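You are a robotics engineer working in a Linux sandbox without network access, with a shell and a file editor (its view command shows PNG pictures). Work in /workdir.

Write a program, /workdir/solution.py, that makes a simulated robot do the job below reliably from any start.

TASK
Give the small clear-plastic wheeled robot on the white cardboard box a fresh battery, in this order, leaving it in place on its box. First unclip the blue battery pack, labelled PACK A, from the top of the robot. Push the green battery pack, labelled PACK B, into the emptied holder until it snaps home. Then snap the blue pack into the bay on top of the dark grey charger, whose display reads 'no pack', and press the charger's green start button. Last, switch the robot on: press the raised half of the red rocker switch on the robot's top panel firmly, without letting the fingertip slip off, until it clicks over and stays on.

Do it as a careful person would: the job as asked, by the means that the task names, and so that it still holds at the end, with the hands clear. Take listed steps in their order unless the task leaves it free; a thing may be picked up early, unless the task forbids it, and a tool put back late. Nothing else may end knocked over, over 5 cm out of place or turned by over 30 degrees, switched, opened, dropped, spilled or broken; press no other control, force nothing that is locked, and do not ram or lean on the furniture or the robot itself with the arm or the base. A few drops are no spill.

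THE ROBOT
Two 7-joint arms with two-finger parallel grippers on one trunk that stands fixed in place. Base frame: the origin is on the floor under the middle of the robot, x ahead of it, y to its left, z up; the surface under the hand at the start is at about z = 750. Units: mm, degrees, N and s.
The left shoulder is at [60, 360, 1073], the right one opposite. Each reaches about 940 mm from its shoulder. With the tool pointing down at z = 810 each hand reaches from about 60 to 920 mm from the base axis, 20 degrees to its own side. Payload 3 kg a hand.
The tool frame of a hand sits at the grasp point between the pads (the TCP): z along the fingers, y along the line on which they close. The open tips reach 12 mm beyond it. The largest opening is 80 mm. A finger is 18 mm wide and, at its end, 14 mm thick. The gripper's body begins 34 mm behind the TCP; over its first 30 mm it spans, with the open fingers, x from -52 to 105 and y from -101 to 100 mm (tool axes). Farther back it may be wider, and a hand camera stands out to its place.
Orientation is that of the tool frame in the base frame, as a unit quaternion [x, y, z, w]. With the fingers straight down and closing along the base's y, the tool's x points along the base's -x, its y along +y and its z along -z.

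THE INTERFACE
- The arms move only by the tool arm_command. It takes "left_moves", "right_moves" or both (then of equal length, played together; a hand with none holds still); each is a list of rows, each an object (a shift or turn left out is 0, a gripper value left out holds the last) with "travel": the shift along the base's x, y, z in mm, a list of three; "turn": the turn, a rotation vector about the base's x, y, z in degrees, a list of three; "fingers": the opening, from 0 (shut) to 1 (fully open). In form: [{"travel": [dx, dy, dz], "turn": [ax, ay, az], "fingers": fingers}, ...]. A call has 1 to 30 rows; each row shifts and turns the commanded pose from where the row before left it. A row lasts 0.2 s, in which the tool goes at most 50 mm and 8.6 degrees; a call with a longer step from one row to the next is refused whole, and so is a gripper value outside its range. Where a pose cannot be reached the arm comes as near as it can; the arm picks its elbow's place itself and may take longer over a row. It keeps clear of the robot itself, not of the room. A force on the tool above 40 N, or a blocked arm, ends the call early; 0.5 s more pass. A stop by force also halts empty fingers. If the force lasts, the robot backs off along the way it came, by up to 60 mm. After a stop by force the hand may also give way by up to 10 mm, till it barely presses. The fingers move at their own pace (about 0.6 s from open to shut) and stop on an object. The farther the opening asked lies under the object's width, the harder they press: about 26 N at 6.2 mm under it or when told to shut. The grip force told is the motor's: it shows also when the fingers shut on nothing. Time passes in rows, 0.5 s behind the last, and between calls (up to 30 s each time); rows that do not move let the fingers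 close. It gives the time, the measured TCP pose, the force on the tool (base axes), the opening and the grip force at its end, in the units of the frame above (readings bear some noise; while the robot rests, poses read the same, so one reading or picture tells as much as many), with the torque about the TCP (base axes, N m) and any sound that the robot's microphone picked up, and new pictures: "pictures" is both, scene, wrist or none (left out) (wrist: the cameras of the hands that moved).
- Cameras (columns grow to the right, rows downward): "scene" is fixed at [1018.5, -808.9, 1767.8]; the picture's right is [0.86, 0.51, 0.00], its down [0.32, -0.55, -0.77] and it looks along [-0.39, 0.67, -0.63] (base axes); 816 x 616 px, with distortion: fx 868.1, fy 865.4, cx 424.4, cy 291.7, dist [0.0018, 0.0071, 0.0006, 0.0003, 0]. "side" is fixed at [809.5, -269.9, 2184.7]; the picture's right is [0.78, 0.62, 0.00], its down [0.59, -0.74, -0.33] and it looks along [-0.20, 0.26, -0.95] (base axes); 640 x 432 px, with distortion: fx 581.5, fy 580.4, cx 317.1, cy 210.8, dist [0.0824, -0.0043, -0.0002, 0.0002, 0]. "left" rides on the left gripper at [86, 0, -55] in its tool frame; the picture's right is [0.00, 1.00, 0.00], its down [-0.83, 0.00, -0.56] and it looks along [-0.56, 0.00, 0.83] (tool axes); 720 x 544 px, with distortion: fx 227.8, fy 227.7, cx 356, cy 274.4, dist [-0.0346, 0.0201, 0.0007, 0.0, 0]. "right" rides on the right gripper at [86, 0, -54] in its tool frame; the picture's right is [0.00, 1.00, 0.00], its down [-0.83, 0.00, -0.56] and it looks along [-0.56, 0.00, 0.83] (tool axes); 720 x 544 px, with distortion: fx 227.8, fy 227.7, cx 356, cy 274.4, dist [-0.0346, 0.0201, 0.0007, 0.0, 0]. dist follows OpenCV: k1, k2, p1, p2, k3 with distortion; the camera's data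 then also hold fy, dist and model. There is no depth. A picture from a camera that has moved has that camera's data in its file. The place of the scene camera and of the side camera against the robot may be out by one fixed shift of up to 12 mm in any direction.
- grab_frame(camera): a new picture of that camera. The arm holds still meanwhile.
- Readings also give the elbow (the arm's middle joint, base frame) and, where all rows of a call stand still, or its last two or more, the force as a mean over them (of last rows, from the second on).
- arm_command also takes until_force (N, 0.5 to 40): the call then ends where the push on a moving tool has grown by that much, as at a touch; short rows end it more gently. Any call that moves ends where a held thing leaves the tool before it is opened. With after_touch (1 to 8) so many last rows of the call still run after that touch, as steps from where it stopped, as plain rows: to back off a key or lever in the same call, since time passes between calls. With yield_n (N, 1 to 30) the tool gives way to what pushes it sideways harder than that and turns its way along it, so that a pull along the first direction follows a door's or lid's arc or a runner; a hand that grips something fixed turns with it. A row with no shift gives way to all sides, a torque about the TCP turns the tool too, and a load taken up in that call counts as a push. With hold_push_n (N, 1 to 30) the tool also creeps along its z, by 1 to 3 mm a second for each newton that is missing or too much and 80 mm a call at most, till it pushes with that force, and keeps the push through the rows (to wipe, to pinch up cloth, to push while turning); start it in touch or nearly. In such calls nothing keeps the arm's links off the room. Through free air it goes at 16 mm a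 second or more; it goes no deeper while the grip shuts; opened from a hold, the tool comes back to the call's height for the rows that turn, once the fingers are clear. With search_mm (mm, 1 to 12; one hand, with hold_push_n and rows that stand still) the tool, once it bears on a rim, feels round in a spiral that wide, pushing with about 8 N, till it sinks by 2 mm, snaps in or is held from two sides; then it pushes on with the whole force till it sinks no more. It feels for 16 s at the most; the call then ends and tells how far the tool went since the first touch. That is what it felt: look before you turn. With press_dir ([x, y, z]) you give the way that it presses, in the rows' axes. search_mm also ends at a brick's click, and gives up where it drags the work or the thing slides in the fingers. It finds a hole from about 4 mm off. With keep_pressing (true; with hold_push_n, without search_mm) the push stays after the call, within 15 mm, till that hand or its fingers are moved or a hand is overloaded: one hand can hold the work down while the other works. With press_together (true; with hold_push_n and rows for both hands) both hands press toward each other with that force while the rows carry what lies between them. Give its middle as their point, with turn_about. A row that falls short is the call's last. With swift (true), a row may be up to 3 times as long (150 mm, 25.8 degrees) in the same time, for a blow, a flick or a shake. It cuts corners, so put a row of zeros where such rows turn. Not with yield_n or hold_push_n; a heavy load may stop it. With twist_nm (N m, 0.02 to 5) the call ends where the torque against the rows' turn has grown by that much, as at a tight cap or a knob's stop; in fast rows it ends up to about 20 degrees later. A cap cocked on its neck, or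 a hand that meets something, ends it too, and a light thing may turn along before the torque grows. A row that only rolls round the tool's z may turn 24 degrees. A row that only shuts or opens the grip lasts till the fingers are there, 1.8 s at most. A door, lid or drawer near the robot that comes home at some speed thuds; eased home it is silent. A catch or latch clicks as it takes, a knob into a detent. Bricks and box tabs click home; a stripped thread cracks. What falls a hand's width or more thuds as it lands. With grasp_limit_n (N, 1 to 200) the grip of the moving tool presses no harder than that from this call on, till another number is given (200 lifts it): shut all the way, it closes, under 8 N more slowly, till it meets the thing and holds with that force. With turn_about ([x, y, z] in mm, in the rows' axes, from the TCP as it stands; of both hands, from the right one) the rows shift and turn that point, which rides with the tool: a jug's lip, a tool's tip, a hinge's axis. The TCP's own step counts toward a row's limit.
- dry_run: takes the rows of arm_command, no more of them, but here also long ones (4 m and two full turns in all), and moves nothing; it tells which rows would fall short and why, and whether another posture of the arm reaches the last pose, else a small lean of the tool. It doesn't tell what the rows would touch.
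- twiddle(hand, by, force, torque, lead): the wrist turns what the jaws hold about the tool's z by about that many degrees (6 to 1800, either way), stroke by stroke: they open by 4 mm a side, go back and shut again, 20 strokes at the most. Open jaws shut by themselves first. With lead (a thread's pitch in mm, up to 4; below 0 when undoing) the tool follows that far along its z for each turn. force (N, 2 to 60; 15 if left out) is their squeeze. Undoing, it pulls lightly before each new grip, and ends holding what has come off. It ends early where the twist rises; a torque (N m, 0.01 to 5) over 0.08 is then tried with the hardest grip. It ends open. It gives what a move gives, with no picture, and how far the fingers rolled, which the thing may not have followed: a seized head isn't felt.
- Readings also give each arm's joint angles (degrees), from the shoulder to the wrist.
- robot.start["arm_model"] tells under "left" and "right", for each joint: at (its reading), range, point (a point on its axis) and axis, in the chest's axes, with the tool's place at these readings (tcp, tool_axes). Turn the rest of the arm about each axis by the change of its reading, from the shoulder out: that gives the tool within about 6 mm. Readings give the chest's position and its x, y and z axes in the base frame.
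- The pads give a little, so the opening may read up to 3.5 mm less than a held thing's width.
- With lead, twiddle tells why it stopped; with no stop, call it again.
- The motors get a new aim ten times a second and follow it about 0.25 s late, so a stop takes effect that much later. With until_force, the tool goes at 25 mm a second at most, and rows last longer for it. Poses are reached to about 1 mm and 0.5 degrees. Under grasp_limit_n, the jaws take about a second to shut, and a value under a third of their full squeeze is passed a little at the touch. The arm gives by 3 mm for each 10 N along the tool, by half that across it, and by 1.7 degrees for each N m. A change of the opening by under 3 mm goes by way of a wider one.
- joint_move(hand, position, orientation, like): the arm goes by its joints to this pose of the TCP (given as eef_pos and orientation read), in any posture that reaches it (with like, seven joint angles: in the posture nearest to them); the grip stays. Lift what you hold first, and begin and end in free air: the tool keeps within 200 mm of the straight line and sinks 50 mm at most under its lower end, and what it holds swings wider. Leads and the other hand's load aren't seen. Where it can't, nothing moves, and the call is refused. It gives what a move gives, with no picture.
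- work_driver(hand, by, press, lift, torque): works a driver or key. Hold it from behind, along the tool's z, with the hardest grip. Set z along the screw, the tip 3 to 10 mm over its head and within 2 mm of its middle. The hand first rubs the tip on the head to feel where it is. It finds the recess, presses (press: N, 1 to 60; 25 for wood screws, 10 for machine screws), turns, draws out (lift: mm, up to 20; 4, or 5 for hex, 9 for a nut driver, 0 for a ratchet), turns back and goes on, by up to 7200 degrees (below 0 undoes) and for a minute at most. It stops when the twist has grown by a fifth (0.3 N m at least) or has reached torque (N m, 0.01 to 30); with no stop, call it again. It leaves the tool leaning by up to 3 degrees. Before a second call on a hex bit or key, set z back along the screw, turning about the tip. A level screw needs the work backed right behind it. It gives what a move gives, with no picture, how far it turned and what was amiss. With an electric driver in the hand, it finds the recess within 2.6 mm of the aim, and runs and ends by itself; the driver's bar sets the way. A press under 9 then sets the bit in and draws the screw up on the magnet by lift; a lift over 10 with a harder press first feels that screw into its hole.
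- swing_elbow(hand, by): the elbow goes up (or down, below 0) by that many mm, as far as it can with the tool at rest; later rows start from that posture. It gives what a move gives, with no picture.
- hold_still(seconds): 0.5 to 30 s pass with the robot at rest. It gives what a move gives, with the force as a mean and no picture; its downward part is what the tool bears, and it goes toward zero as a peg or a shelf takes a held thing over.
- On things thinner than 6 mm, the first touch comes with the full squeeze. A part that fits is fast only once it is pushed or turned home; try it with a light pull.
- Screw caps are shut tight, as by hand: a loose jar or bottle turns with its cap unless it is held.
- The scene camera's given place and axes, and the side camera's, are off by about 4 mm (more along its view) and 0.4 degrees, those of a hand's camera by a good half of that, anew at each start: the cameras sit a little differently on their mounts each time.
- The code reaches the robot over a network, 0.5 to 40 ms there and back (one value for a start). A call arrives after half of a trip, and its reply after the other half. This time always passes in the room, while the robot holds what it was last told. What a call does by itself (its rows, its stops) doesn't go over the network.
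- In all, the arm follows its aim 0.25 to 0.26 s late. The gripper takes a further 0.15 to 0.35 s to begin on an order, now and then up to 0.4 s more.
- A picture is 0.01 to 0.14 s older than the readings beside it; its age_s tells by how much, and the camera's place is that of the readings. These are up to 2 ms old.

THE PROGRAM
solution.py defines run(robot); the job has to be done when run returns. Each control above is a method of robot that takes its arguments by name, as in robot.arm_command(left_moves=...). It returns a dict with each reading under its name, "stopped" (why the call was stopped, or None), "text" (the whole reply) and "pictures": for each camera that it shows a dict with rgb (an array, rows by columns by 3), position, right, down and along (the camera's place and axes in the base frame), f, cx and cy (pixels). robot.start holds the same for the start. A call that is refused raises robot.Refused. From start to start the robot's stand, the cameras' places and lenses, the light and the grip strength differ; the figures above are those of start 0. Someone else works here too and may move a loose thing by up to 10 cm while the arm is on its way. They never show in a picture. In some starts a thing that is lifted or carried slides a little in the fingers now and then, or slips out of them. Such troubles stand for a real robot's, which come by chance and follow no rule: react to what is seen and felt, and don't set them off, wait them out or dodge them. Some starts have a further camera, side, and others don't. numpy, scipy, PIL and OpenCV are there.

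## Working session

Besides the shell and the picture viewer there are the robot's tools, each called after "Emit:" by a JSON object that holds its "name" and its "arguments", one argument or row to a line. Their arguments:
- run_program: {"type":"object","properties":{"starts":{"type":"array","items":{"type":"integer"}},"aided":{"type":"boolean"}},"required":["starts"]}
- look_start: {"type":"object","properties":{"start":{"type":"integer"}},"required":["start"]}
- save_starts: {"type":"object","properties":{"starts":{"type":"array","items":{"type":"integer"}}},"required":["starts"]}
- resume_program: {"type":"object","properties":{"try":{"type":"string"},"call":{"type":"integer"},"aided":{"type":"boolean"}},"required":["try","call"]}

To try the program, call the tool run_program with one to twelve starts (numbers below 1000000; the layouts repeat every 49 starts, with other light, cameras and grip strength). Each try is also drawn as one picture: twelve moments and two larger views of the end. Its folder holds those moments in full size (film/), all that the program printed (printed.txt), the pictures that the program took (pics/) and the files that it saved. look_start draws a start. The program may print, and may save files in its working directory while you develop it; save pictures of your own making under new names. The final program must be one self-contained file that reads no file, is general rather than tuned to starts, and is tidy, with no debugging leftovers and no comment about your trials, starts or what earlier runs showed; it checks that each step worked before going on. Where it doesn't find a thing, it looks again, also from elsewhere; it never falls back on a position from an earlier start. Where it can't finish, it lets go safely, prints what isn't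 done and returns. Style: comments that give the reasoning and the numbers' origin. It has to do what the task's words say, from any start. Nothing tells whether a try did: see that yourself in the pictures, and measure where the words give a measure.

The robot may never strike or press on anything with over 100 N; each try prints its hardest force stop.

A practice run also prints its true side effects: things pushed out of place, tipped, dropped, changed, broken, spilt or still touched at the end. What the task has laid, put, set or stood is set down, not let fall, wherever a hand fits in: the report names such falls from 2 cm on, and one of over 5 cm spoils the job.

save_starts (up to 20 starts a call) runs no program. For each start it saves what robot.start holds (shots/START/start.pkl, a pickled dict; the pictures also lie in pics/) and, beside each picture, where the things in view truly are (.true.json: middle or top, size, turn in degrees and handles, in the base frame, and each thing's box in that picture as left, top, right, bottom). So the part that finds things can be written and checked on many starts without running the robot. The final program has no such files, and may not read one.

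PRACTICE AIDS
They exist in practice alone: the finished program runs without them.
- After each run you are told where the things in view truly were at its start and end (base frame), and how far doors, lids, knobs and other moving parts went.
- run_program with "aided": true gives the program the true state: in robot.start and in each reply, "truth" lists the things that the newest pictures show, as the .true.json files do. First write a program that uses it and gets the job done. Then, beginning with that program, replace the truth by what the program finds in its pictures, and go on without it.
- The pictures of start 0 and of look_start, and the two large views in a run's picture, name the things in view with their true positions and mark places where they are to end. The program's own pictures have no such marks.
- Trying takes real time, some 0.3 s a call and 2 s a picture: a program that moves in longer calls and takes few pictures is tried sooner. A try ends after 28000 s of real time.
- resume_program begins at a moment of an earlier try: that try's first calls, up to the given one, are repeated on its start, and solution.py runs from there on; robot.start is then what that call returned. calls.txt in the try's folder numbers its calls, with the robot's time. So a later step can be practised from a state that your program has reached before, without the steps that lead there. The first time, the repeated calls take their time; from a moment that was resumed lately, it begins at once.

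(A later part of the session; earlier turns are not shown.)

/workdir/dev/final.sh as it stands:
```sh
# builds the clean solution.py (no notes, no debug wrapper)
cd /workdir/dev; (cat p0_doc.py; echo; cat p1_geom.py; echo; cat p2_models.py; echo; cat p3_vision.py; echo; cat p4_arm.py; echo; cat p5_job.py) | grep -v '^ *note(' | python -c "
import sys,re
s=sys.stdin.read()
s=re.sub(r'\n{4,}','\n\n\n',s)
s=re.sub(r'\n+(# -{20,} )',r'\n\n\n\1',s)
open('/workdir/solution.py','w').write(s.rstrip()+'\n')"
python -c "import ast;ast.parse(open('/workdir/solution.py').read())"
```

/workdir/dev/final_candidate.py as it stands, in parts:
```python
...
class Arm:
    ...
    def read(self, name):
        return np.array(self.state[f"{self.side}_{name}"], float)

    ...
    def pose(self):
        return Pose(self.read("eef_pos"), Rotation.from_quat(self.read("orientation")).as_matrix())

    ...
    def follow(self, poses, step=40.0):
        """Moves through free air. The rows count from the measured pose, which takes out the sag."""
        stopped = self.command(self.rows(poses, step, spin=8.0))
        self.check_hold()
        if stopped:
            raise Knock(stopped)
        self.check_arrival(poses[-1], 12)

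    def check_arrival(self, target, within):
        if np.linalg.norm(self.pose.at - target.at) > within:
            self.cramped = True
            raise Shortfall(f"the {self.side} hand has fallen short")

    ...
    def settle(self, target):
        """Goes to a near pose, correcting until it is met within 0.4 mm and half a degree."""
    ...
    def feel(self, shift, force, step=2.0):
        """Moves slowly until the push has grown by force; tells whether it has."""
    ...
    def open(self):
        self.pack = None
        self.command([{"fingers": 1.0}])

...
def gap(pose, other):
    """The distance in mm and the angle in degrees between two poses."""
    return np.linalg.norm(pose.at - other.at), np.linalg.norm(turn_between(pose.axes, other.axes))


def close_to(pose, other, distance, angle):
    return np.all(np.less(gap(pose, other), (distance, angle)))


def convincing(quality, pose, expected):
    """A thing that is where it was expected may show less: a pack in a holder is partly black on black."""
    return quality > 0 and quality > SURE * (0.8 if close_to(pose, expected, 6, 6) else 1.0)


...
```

Emit:
{"name": "resume_program", "arguments": {
  "try": "050_start43",
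  "call": 16
}}

```text
start 43: the program ran to its end; ended at 36 s after 0 calls; force stops 0; side effects: none; picture: runs/055_start43/film.png
truly, at the start (base frame, mm): wheeled chassis middle [831.0, 288.0, 857.0], turned -90.0 degrees; pack charger middle [612.0, -200.0, 774.0], turned -90.0 degrees; charger start button middle [583.0, -239.0, 785.0], slid to -0.0 (shut 0.0, open 2.0); chassis power switch middle [808.0, 316.0, 924.0], turned to -12.0 degrees (shut -12.0, open 12.0); orange ball middle [575.0, 280.0, 785.0], turned -90.0 degrees; roller button middle [804.0, 296.0, 922.0], slid to -0.0 (shut 0.0, open 2.0); kick button middle [804.0, 276.0, 922.0], slid to -0.0 (shut 0.0, open 2.0); speed dial middle [807.0, 250.0, 928.0], turned to 0.0 degrees (shut 0.0, open 270.0); parts dish middle [575.0, 280.0, 767.0], turned -90.0 degrees; zero button middle [836.0, 312.0, 922.0], slid to -0.0 (shut 0.0, open 2.0); wheel brush middle [570.0, 175.0, 767.0], turned -10.0 degrees; blue spare wheel middle [560.0, 415.0, 758.0], turned -90.0 degrees; wooden gear middle [758.0, 331.0, 837.0], turned to 0.0 degrees (shut 0.0, open 360.0)
truly, at the end (base frame, mm): wheeled chassis middle [831.0, 288.0, 857.0], turned -90.0 degrees; pack charger middle [612.0, -200.0, 774.0], turned -90.0 degrees; charger start button middle [583.0, -239.0, 785.0], slid to -0.0 (shut 0.0, open 2.0); chassis power switch middle [808.0, 316.0, 924.0], turned to -12.0 degrees (shut -12.0, open 12.0); battery pack middle [874.0, 282.0, 930.0], turned -90.0 degrees; zero button middle [836.0, 312.0, 922.0], slid to -0.0 (shut 0.0, open 2.0); kick button middle [804.0, 276.0, 922.0], slid to -0.0 (shut 0.0, open 2.0); roller button middle [804.0, 296.0, 922.0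], slid to -0.0 (shut 0.0, open 2.0); speed dial middle [807.0, 250.0, 928.0], turned to 0.0 degrees (shut 0.0, open 270.0); third spoked wheel middle [911.0, 334.0, 806.0], turned to 0.0 degrees (shut 0.0, open 360.0); fourth spoked wheel middle [910.0, 226.0, 806.0], turned to -0.0 degrees (shut 0.0, open 360.0); dribbler roller middle [760.0, 279.0, 828.0], turned to -0.0 degrees (shut 0.0, open 360.0); kicker plate middle [774.0, 280.0, 802.0], slid to -0.0 (shut 0.0, open 12.0); mailer box lid middle [810.0, 281.0, 782.0], turned to -0.0 degrees (shut 0.0, open 170.0); second spoked wheel middle [788.0, 194.0, 806.0], turned to -0.0 degrees (shut 0.0, open 360.0); mailer box middle [821.0, 281.0, 767.0], turned -90.0 degrees
truly, parts that move: charger start button slides from 0 (shut) to 2 (open) mm: -0 at the start, -0 to -0 on the way, -0 at the end; chassis power switch turns from -12 (shut) to 12 (open) degrees: -12 at the start, -12 to -12 on the way, -12 at the end; roller button slides from 0 (shut) to 2 (open) mm: -0 at the start, -0 to -0 on the way, -0 at the end; kick button slides from 0 (shut) to 2 (open) mm: -0 at the start, -0 to -0 on the way, -0 at the end; speed dial turns from 0 (shut) to 270 (open) degrees: 0 at the start, 0 to 0 on the way, 0 at the end; zero button slides from 0 (shut) to 2 (open) mm: -0 at the start, -0 to -0 on the way, -0 at the end; wooden gear turns from 0 (shut) to 360 (open) degrees: 0 at the start, 0 to 0 on the way, 0 at the end; third spoked wheel turns from 0 (shut) to 360 (open) degrees: 0 at the start, 0 to 0 on the way, 0 at the end
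[869.6, 281.7, 959.2] [0.974, -0.004, 0.226, 0.001] [13.3, 43.7, -9.7, 79.7, 6.9, 31.2, -177.9] [-0.2, 0.1, -0.8]
time: 35.8
left_eef_pos: [869.6, 281.7, 959.2]
left_orientation: [0.974, -0.004, 0.226, 0.001]
left_ft_force: [-0.2, 0.1, -0.8]
left_moment: [-0.02, 0.05, 0.03]
left_grip_width: 79.9
left_grip_force: 0.0
left_joint angles: [13.3, 43.7, -9.7, 79.7, 6.9, 31.2, -177.9]
left_elbow: [332.1, 310.4, 1241.9
[[-164.0, 164.0], [-99.0, 99.0], [-164.0, 164.0], [6.0, 174.0], [-164.0, 164.0], [-33.0, 179.0], [-209.0, 119.0]]
```

Emit:
{"name": "resume_program", "arguments": {
  "try": "050_start43",
  "call": 17
}}

```text
start 43: the program ran to its end; ended at 36 s after 0 calls; force stops 0; side effects: none; picture: runs/056_start43/film.png
truly, at the start (base frame, mm): wheeled chassis middle [831.0, 288.0, 857.0], turned -90.0 degrees; pack charger middle [612.0, -200.0, 774.0], turned -90.0 degrees; charger start button middle [583.0, -239.0, 785.0], slid to -0.0 (shut 0.0, open 2.0); chassis power switch middle [808.0, 316.0, 924.0], turned to -12.0 degrees (shut -12.0, open 12.0); orange ball middle [575.0, 280.0, 785.0], turned -90.0 degrees; roller button middle [804.0, 296.0, 922.0], slid to -0.0 (shut 0.0, open 2.0); kick button middle [804.0, 276.0, 922.0], slid to -0.0 (shut 0.0, open 2.0); speed dial middle [807.0, 250.0, 928.0], turned to 0.0 degrees (shut 0.0, open 270.0); parts dish middle [575.0, 280.0, 767.0], turned -90.0 degrees; zero button middle [836.0, 312.0, 922.0], slid to -0.0 (shut 0.0, open 2.0); wheel brush middle [570.0, 175.0, 767.0], turned -10.0 degrees; blue spare wheel middle [560.0, 415.0, 758.0], turned -90.0 degrees; wooden gear middle [758.0, 331.0, 837.0], turned to 0.0 degrees (shut 0.0, open 360.0)
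truly, at the end (base frame, mm): wheeled chassis middle [831.0, 288.0, 857.0], turned -90.0 degrees; pack charger middle [612.0, -200.0, 774.0], turned -90.0 degrees; charger start button middle [583.0, -239.0, 785.0], slid to -0.0 (shut 0.0, open 2.0); chassis power switch middle [808.0, 316.0, 924.0], turned to -12.0 degrees (shut -12.0, open 12.0); battery pack middle [874.0, 282.0, 930.0], turned -90.0 degrees; zero button middle [836.0, 312.0, 922.0], slid to -0.0 (shut 0.0, open 2.0); kick button middle [804.0, 276.0, 922.0], slid to -0.0 (shut 0.0, open 2.0); roller button middle [804.0, 296.0, 922.0], slid to -0.0 (shut 0.0, open 2.0); speed dial middle [807.0, 250.0, 928.0], turned to 0.0 degrees (shut 0.0, open 270.0); third spoked wheel middle [911.0, 334.0, 806.0], turned to 0.0 degrees (shut 0.0, open 360.0); fourth spoked wheel middle [910.0, 226.0, 806.0], turned to -0.0 degrees (shut 0.0, open 360.0); dribbler roller middle [760.0, 279.0, 828.0], turned to -0.0 degrees (shut 0.0, open 360.0); kicker plate middle [774.0, 280.0, 802.0], slid to -0.0 (shut 0.0, open 12.0); mailer box lid middle [810.0, 281.0, 782.0], turned to -0.0 degrees (shut 0.0, open 170.0); second spoked wheel middle [788.0, 194.0, 806.0], turned to -0.0 degrees (shut 0.0, open 360.0); mailer box middle [821.0, 281.0, 767.0], turned -90.0 degrees
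truly, parts that move: charger start button slides from 0 (shut) to 2 (open) mm: -0 at the start, -0 to -0 on the way, -0 at the end; chassis power switch turns from -12 (shut) to 12 (open) degrees: -12 at the start, -12 to -12 on the way, -12 at the end; roller button slides from 0 (shut) to 2 (open) mm: -0 at the start, -0 to -0 on the way, -0 at the end; kick button slides from 0 (shut) to 2 (open) mm: -0 at the start, -0 to -0 on the way, -0 at the end; speed dial turns from 0 (shut) to 270 (open) degrees: 0 at the start, 0 to 0 on the way, 0 at the end; zero button slides from 0 (shut) to 2 (open) mm: -0 at the start, -0 to -0 on the way, -0 at the end; wooden gear turns from 0 (shut) to 360 (open) degrees: 0 at the start, 0 to 0 on the way, 0 at the end; third spoked wheel turns from 0 (shut) to 360 (open) degrees: 0 at the start, 0 to 0 on the way, 0 at the end
[870.4, 283.3, 959.5] [0.975, 0.0, 0.222, 0.003] [13.0, 43.9, -9.7, 79.0, 7.1, 32.1, -177.6] [-0.2, 0.1, -0.9]
time: 36.5
left_eef_pos: [870.4, 283.3, 959.5]
left_orientation: [0.975, 0.0, 0.222, 0.003]
left_ft_force: [-0.2, 0.1, -0.9]
left_moment: [-0.02, 0.05, 0.03]
left_grip_width: 79.9
left_grip_force: 0.0
left_joint angles: [13.0, 43.9, -9.7, 79.0, 7.1, 32.1, -177.6]
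left_elbow: [333.1, 311.4, 1240.9]
r
[[-164.0, 164.0], [-99.0, 99.0], [-164.0, 164.0], [6.0, 174.0], [-164.0, 164.0], [-33.0, 179.0], [-209.0, 119.0]]
```

```bash
cd /workdir && cp dev/final_candidate.py solution.py; grep -l "does not show charging" runs/*/printed.txt | tr '\n' ' '; echo; echo total $(ls runs/*/printed.txt | wc -l); for f in $(grep -l "does not show charging" runs/0[3-4]*/log.txt 2>/dev/null | tail -4); do echo == $f; grep -n -B12 -A12 "does not show charging" $f | cut -c1-150 | grep -E "heard|Trouble|letter"; done; grep -n "def settle" -A10 dev/p4_arm.py; grep -n "def gap" -A9 dev/p5_job.py
```

```text
runs/016_start110/printed.txt runs/016_start111/printed.txt runs/019_start122/printed.txt runs/020_start0/printed.txt runs/023_start512345/printed.txt runs/029_start47001/printed.txt runs/032_start12/printed.txt runs/033_start6/printed.txt runs/034_start24003/printed.txt runs/034_start591010/printed.txt runs/049_start25/printed.txt runs/050_start41/printed.txt runs/050_start42/printed.txt 
total 160
== runs/033_start6/log.txt
57-  #127 t173.0 ['heard: snap']
63-lettering 16.25
64-  #140 t190.8 ['heard: click']
67-lettering 16.25
68:Trouble: the charger's display does not show charging.
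71-lettering 16.25
72-  #153 t210.1 ['heard: click']
75-lettering 13.25
78-  #167 t235.1 ['heard: click']
== runs/034_start24003/log.txt
54-lettering 16.00
55-  #122 t187.1 ['heard: click']
58-lettering 16.00
59:Trouble: the charger's display does not show charging.
62-lettering 16.00
63-  #135 t207.7 ['heard: click']
66-lettering 12.50
69-  #147 t232.4 ['heard: click']
== runs/034_start591010/log.txt
55-lettering 16.00
56-  #131 t189.1 ['heard: click']
59-lettering 15.75
60:Trouble: the charger's display does not show charging.
63-lettering 15.75
64-  #144 t209.5 ['heard: click']
67-lettering 13.00
70-  #158 t234.9 ['heard: click']
== runs/049_start25/log.txt
81-lettering 15.75
82-  #225 t298.1 ['heard: click, click']
85-lettering 15.75
86:Trouble: the charger's display does not show charging.
89-lettering 16.00
90-  #238 t318.6 ['heard: click']
93-lettering 12.50
96-  #250 t341.4 ['heard: click']
116:    def settle(self, target):
117-        """Goes to a near pose, correcting until it is met within 0.4 mm and half a degree."""
118-        for _ in range(4):
119-            self.follow([self.pose, target], step=15.0)
120-            pose = self.pose
121-            if np.linalg.norm(pose.at - target.at) < 0.4 and np.linalg.norm(turn_between(pose.axes, target.axes)) < 0.5:
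122-                return
123-        self.check_arrival(target, 2)
124-
125-    def feel(self, shift, force, step=2.0):
126-        """Moves slowly until the push has grown by force; tells whether it has."""
28:def gap(pose, other):
29-    """The distance in mm and the angle in degrees between two poses."""
30-    return np.linalg.norm(pose.at - other.at), np.linalg.norm(turn_between(pose.axes, other.axes))
31-
32-
33-def close_to(pose, other, distance, angle):
34-    return np.all(np.less(gap(pose, other), (distance, angle)))
35-
36-
37-def convincing(quality, pose, expected):
```

```bash
cd /workdir && for s in 41 42; do echo == $s; ls runs/050_start$s/pics | grep png | tail -8 | tr '\n' ' '; echo; tail -75 runs/050_start$s/calls.txt | awk '{printf "%s:%s ", $1, $2}'; echo; done
```

```text
== 41
136_right.png 149_right.png 151_right.png 165_right.png 166_right.png 180_right.png 184_left.png 196_left.png 
94:128.4 95:129.1 96:129.8 97:131.3 98:133.0 99:135.3 100:136.4 101:137.1 102:139.7 103:140.4 104:142.5 105:143.2 106:144.2 107:144.9 108:145.6 109:146.3 110:147.1 111:149.0 112:151.0 113:151.9 114:153.6 115:154.3 116:155.2 117:156.7 118:158.0 119:158.7 120:159.4 121:160.1 122:163.6 123:165.1 124:166.6 125:167.6 126:168.3 127:169.5 128:170.2 129:173.0 130:174.5 131:176.1 132:176.8 133:177.5 134:178.2 135:180.9 136:183.0 137:184.5 138:186.0 139:187.5 140:188.2 141:190.5 142:193.8 143:195.3 144:196.8 145:197.5 146:198.2 147:199.0 148:202.2 149:204.3 150:205.8 151:207.1 152:208.7 153:209.4 154:213.6 155:216.8 156:217.6 157:220.5 158:222.2 159:223.5 160:224.2 161:224.9 162:225.7 163:229.4 164:231.0 165:232.3 166:233.4 167:234.1 168:239.1 
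== 42
140_right.png 153_right.png 155_right.png 169_right.png 170_right.png 184_right.png 187_left.png 200_left.png 
96:132.0 97:133.1 98:133.8 99:136.4 100:137.2 101:139.3 102:140.0 103:140.9 104:141.7 105:142.4 106:143.1 107:143.9 108:145.8 109:146.5 110:147.3 111:148.0 112:148.8 113:149.9 114:151.9 115:153.0 116:154.6 117:155.3 118:156.3 119:157.8 120:159.2 121:159.9 122:160.6 123:161.4 124:164.7 125:166.2 126:167.6 127:168.5 128:169.2 129:170.4 130:171.2 131:173.9 132:175.7 133:177.2 134:177.9 135:178.7 136:179.4 137:182.2 138:184.3 139:185.8 140:187.4 141:188.9 142:189.7 143:191.6 144:194.8 145:196.4 146:197.9 147:198.7 148:199.4 149:200.1 150:203.0 151:205.2 152:206.7 153:208.2 154:209.8 155:210.5 156:214.7 157:217.8 158:218.5 159:221.3 160:222.7 161:224.0 162:224.8 163:225.5 164:226.2 165:230.0 166:231.5 167:233.0 168:234.2 169:234.9 170:239.7 
```

```bash
cd /workdir && cp -r dev /tmp/dev_backup && python - <<'E'
p='dev/p4_arm.py'; s=open(p).read()
old=s[s.index('    def settle(self, target):'):s.index('    def feel(self, shift')]
new='''    def settle(self, target):
        """Goes to a near pose. A move ends a mm or so off its aim, so it is corrected, with easing demands."""
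        for within in 0.4, 0.4, 0.4, 0.8, 0.8, 1.2, 1.6:
            self.follow([self.pose, target], step=15.0)
            if close_to(self.pose, target, within, 1.25 * within):
                return
        self.check_arrival(target, 2)

'''
open(p,'w').write(s.replace(old,new))
p='dev/p5_job.py'; s=open(p).read()
block=s[s.index('def gap(pose, other):'):s.index('def convincing(')]
open(p,'w').write(s.replace(block,''))
p='dev/p1_geom.py'; s=open(p).read()
open(p,'w').write(s.rstrip('\n')+'\n\n\n'+block.rstrip('\n')+'\n\n')
E
sh dev/final.sh; diff dev/final_candidate.py solution.py; awk 'length>120' solution.py | wc -l; python -m pyflakes solution.py 2>&1 | head; python -c "import solution"; rm -rf __pycache__; md5sum solution.py
```

```text
70a71,79
> def gap(pose, other):
>     """The distance in mm and the angle in degrees between two poses."""
>     return np.linalg.norm(pose.at - other.at), np.linalg.norm(turn_between(pose.axes, other.axes))
> 
> 
> def close_to(pose, other, distance, angle):
>     return np.all(np.less(gap(pose, other), (distance, angle)))
> 
> 
590,591c599,600
<         """Goes to a near pose, correcting until it is met within 0.4 mm and half a degree."""
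<         for _ in range(4):
---
>         """Goes to a near pose. A move ends a mm or so off its aim, so it is corrected, with easing demands."""
>         for within in 0.4, 0.4, 0.4, 0.8, 0.8, 1.2, 1.6:
593,594c602
<             pose = self.pose
<             if np.linalg.norm(pose.at - target.at) < 0.4 and np.linalg.norm(turn_between(pose.axes, target.axes)) < 0.5:
---
>             if close_to(self.pose, target, within, 1.25 * within):
678,686d685
< 
< 
< def gap(pose, other):
<     """The distance in mm and the angle in degrees between two poses."""
<     return np.linalg.norm(pose.at - other.at), np.linalg.norm(turn_between(pose.axes, other.axes))
< 
< 
< def close_to(pose, other, distance, angle):
<     return np.all(np.less(gap(pose, other), (distance, angle)))
0
python3.13: No module named pyflakes
94d696948018b0d3c41c4b73c8ff4d72  solution.py
```

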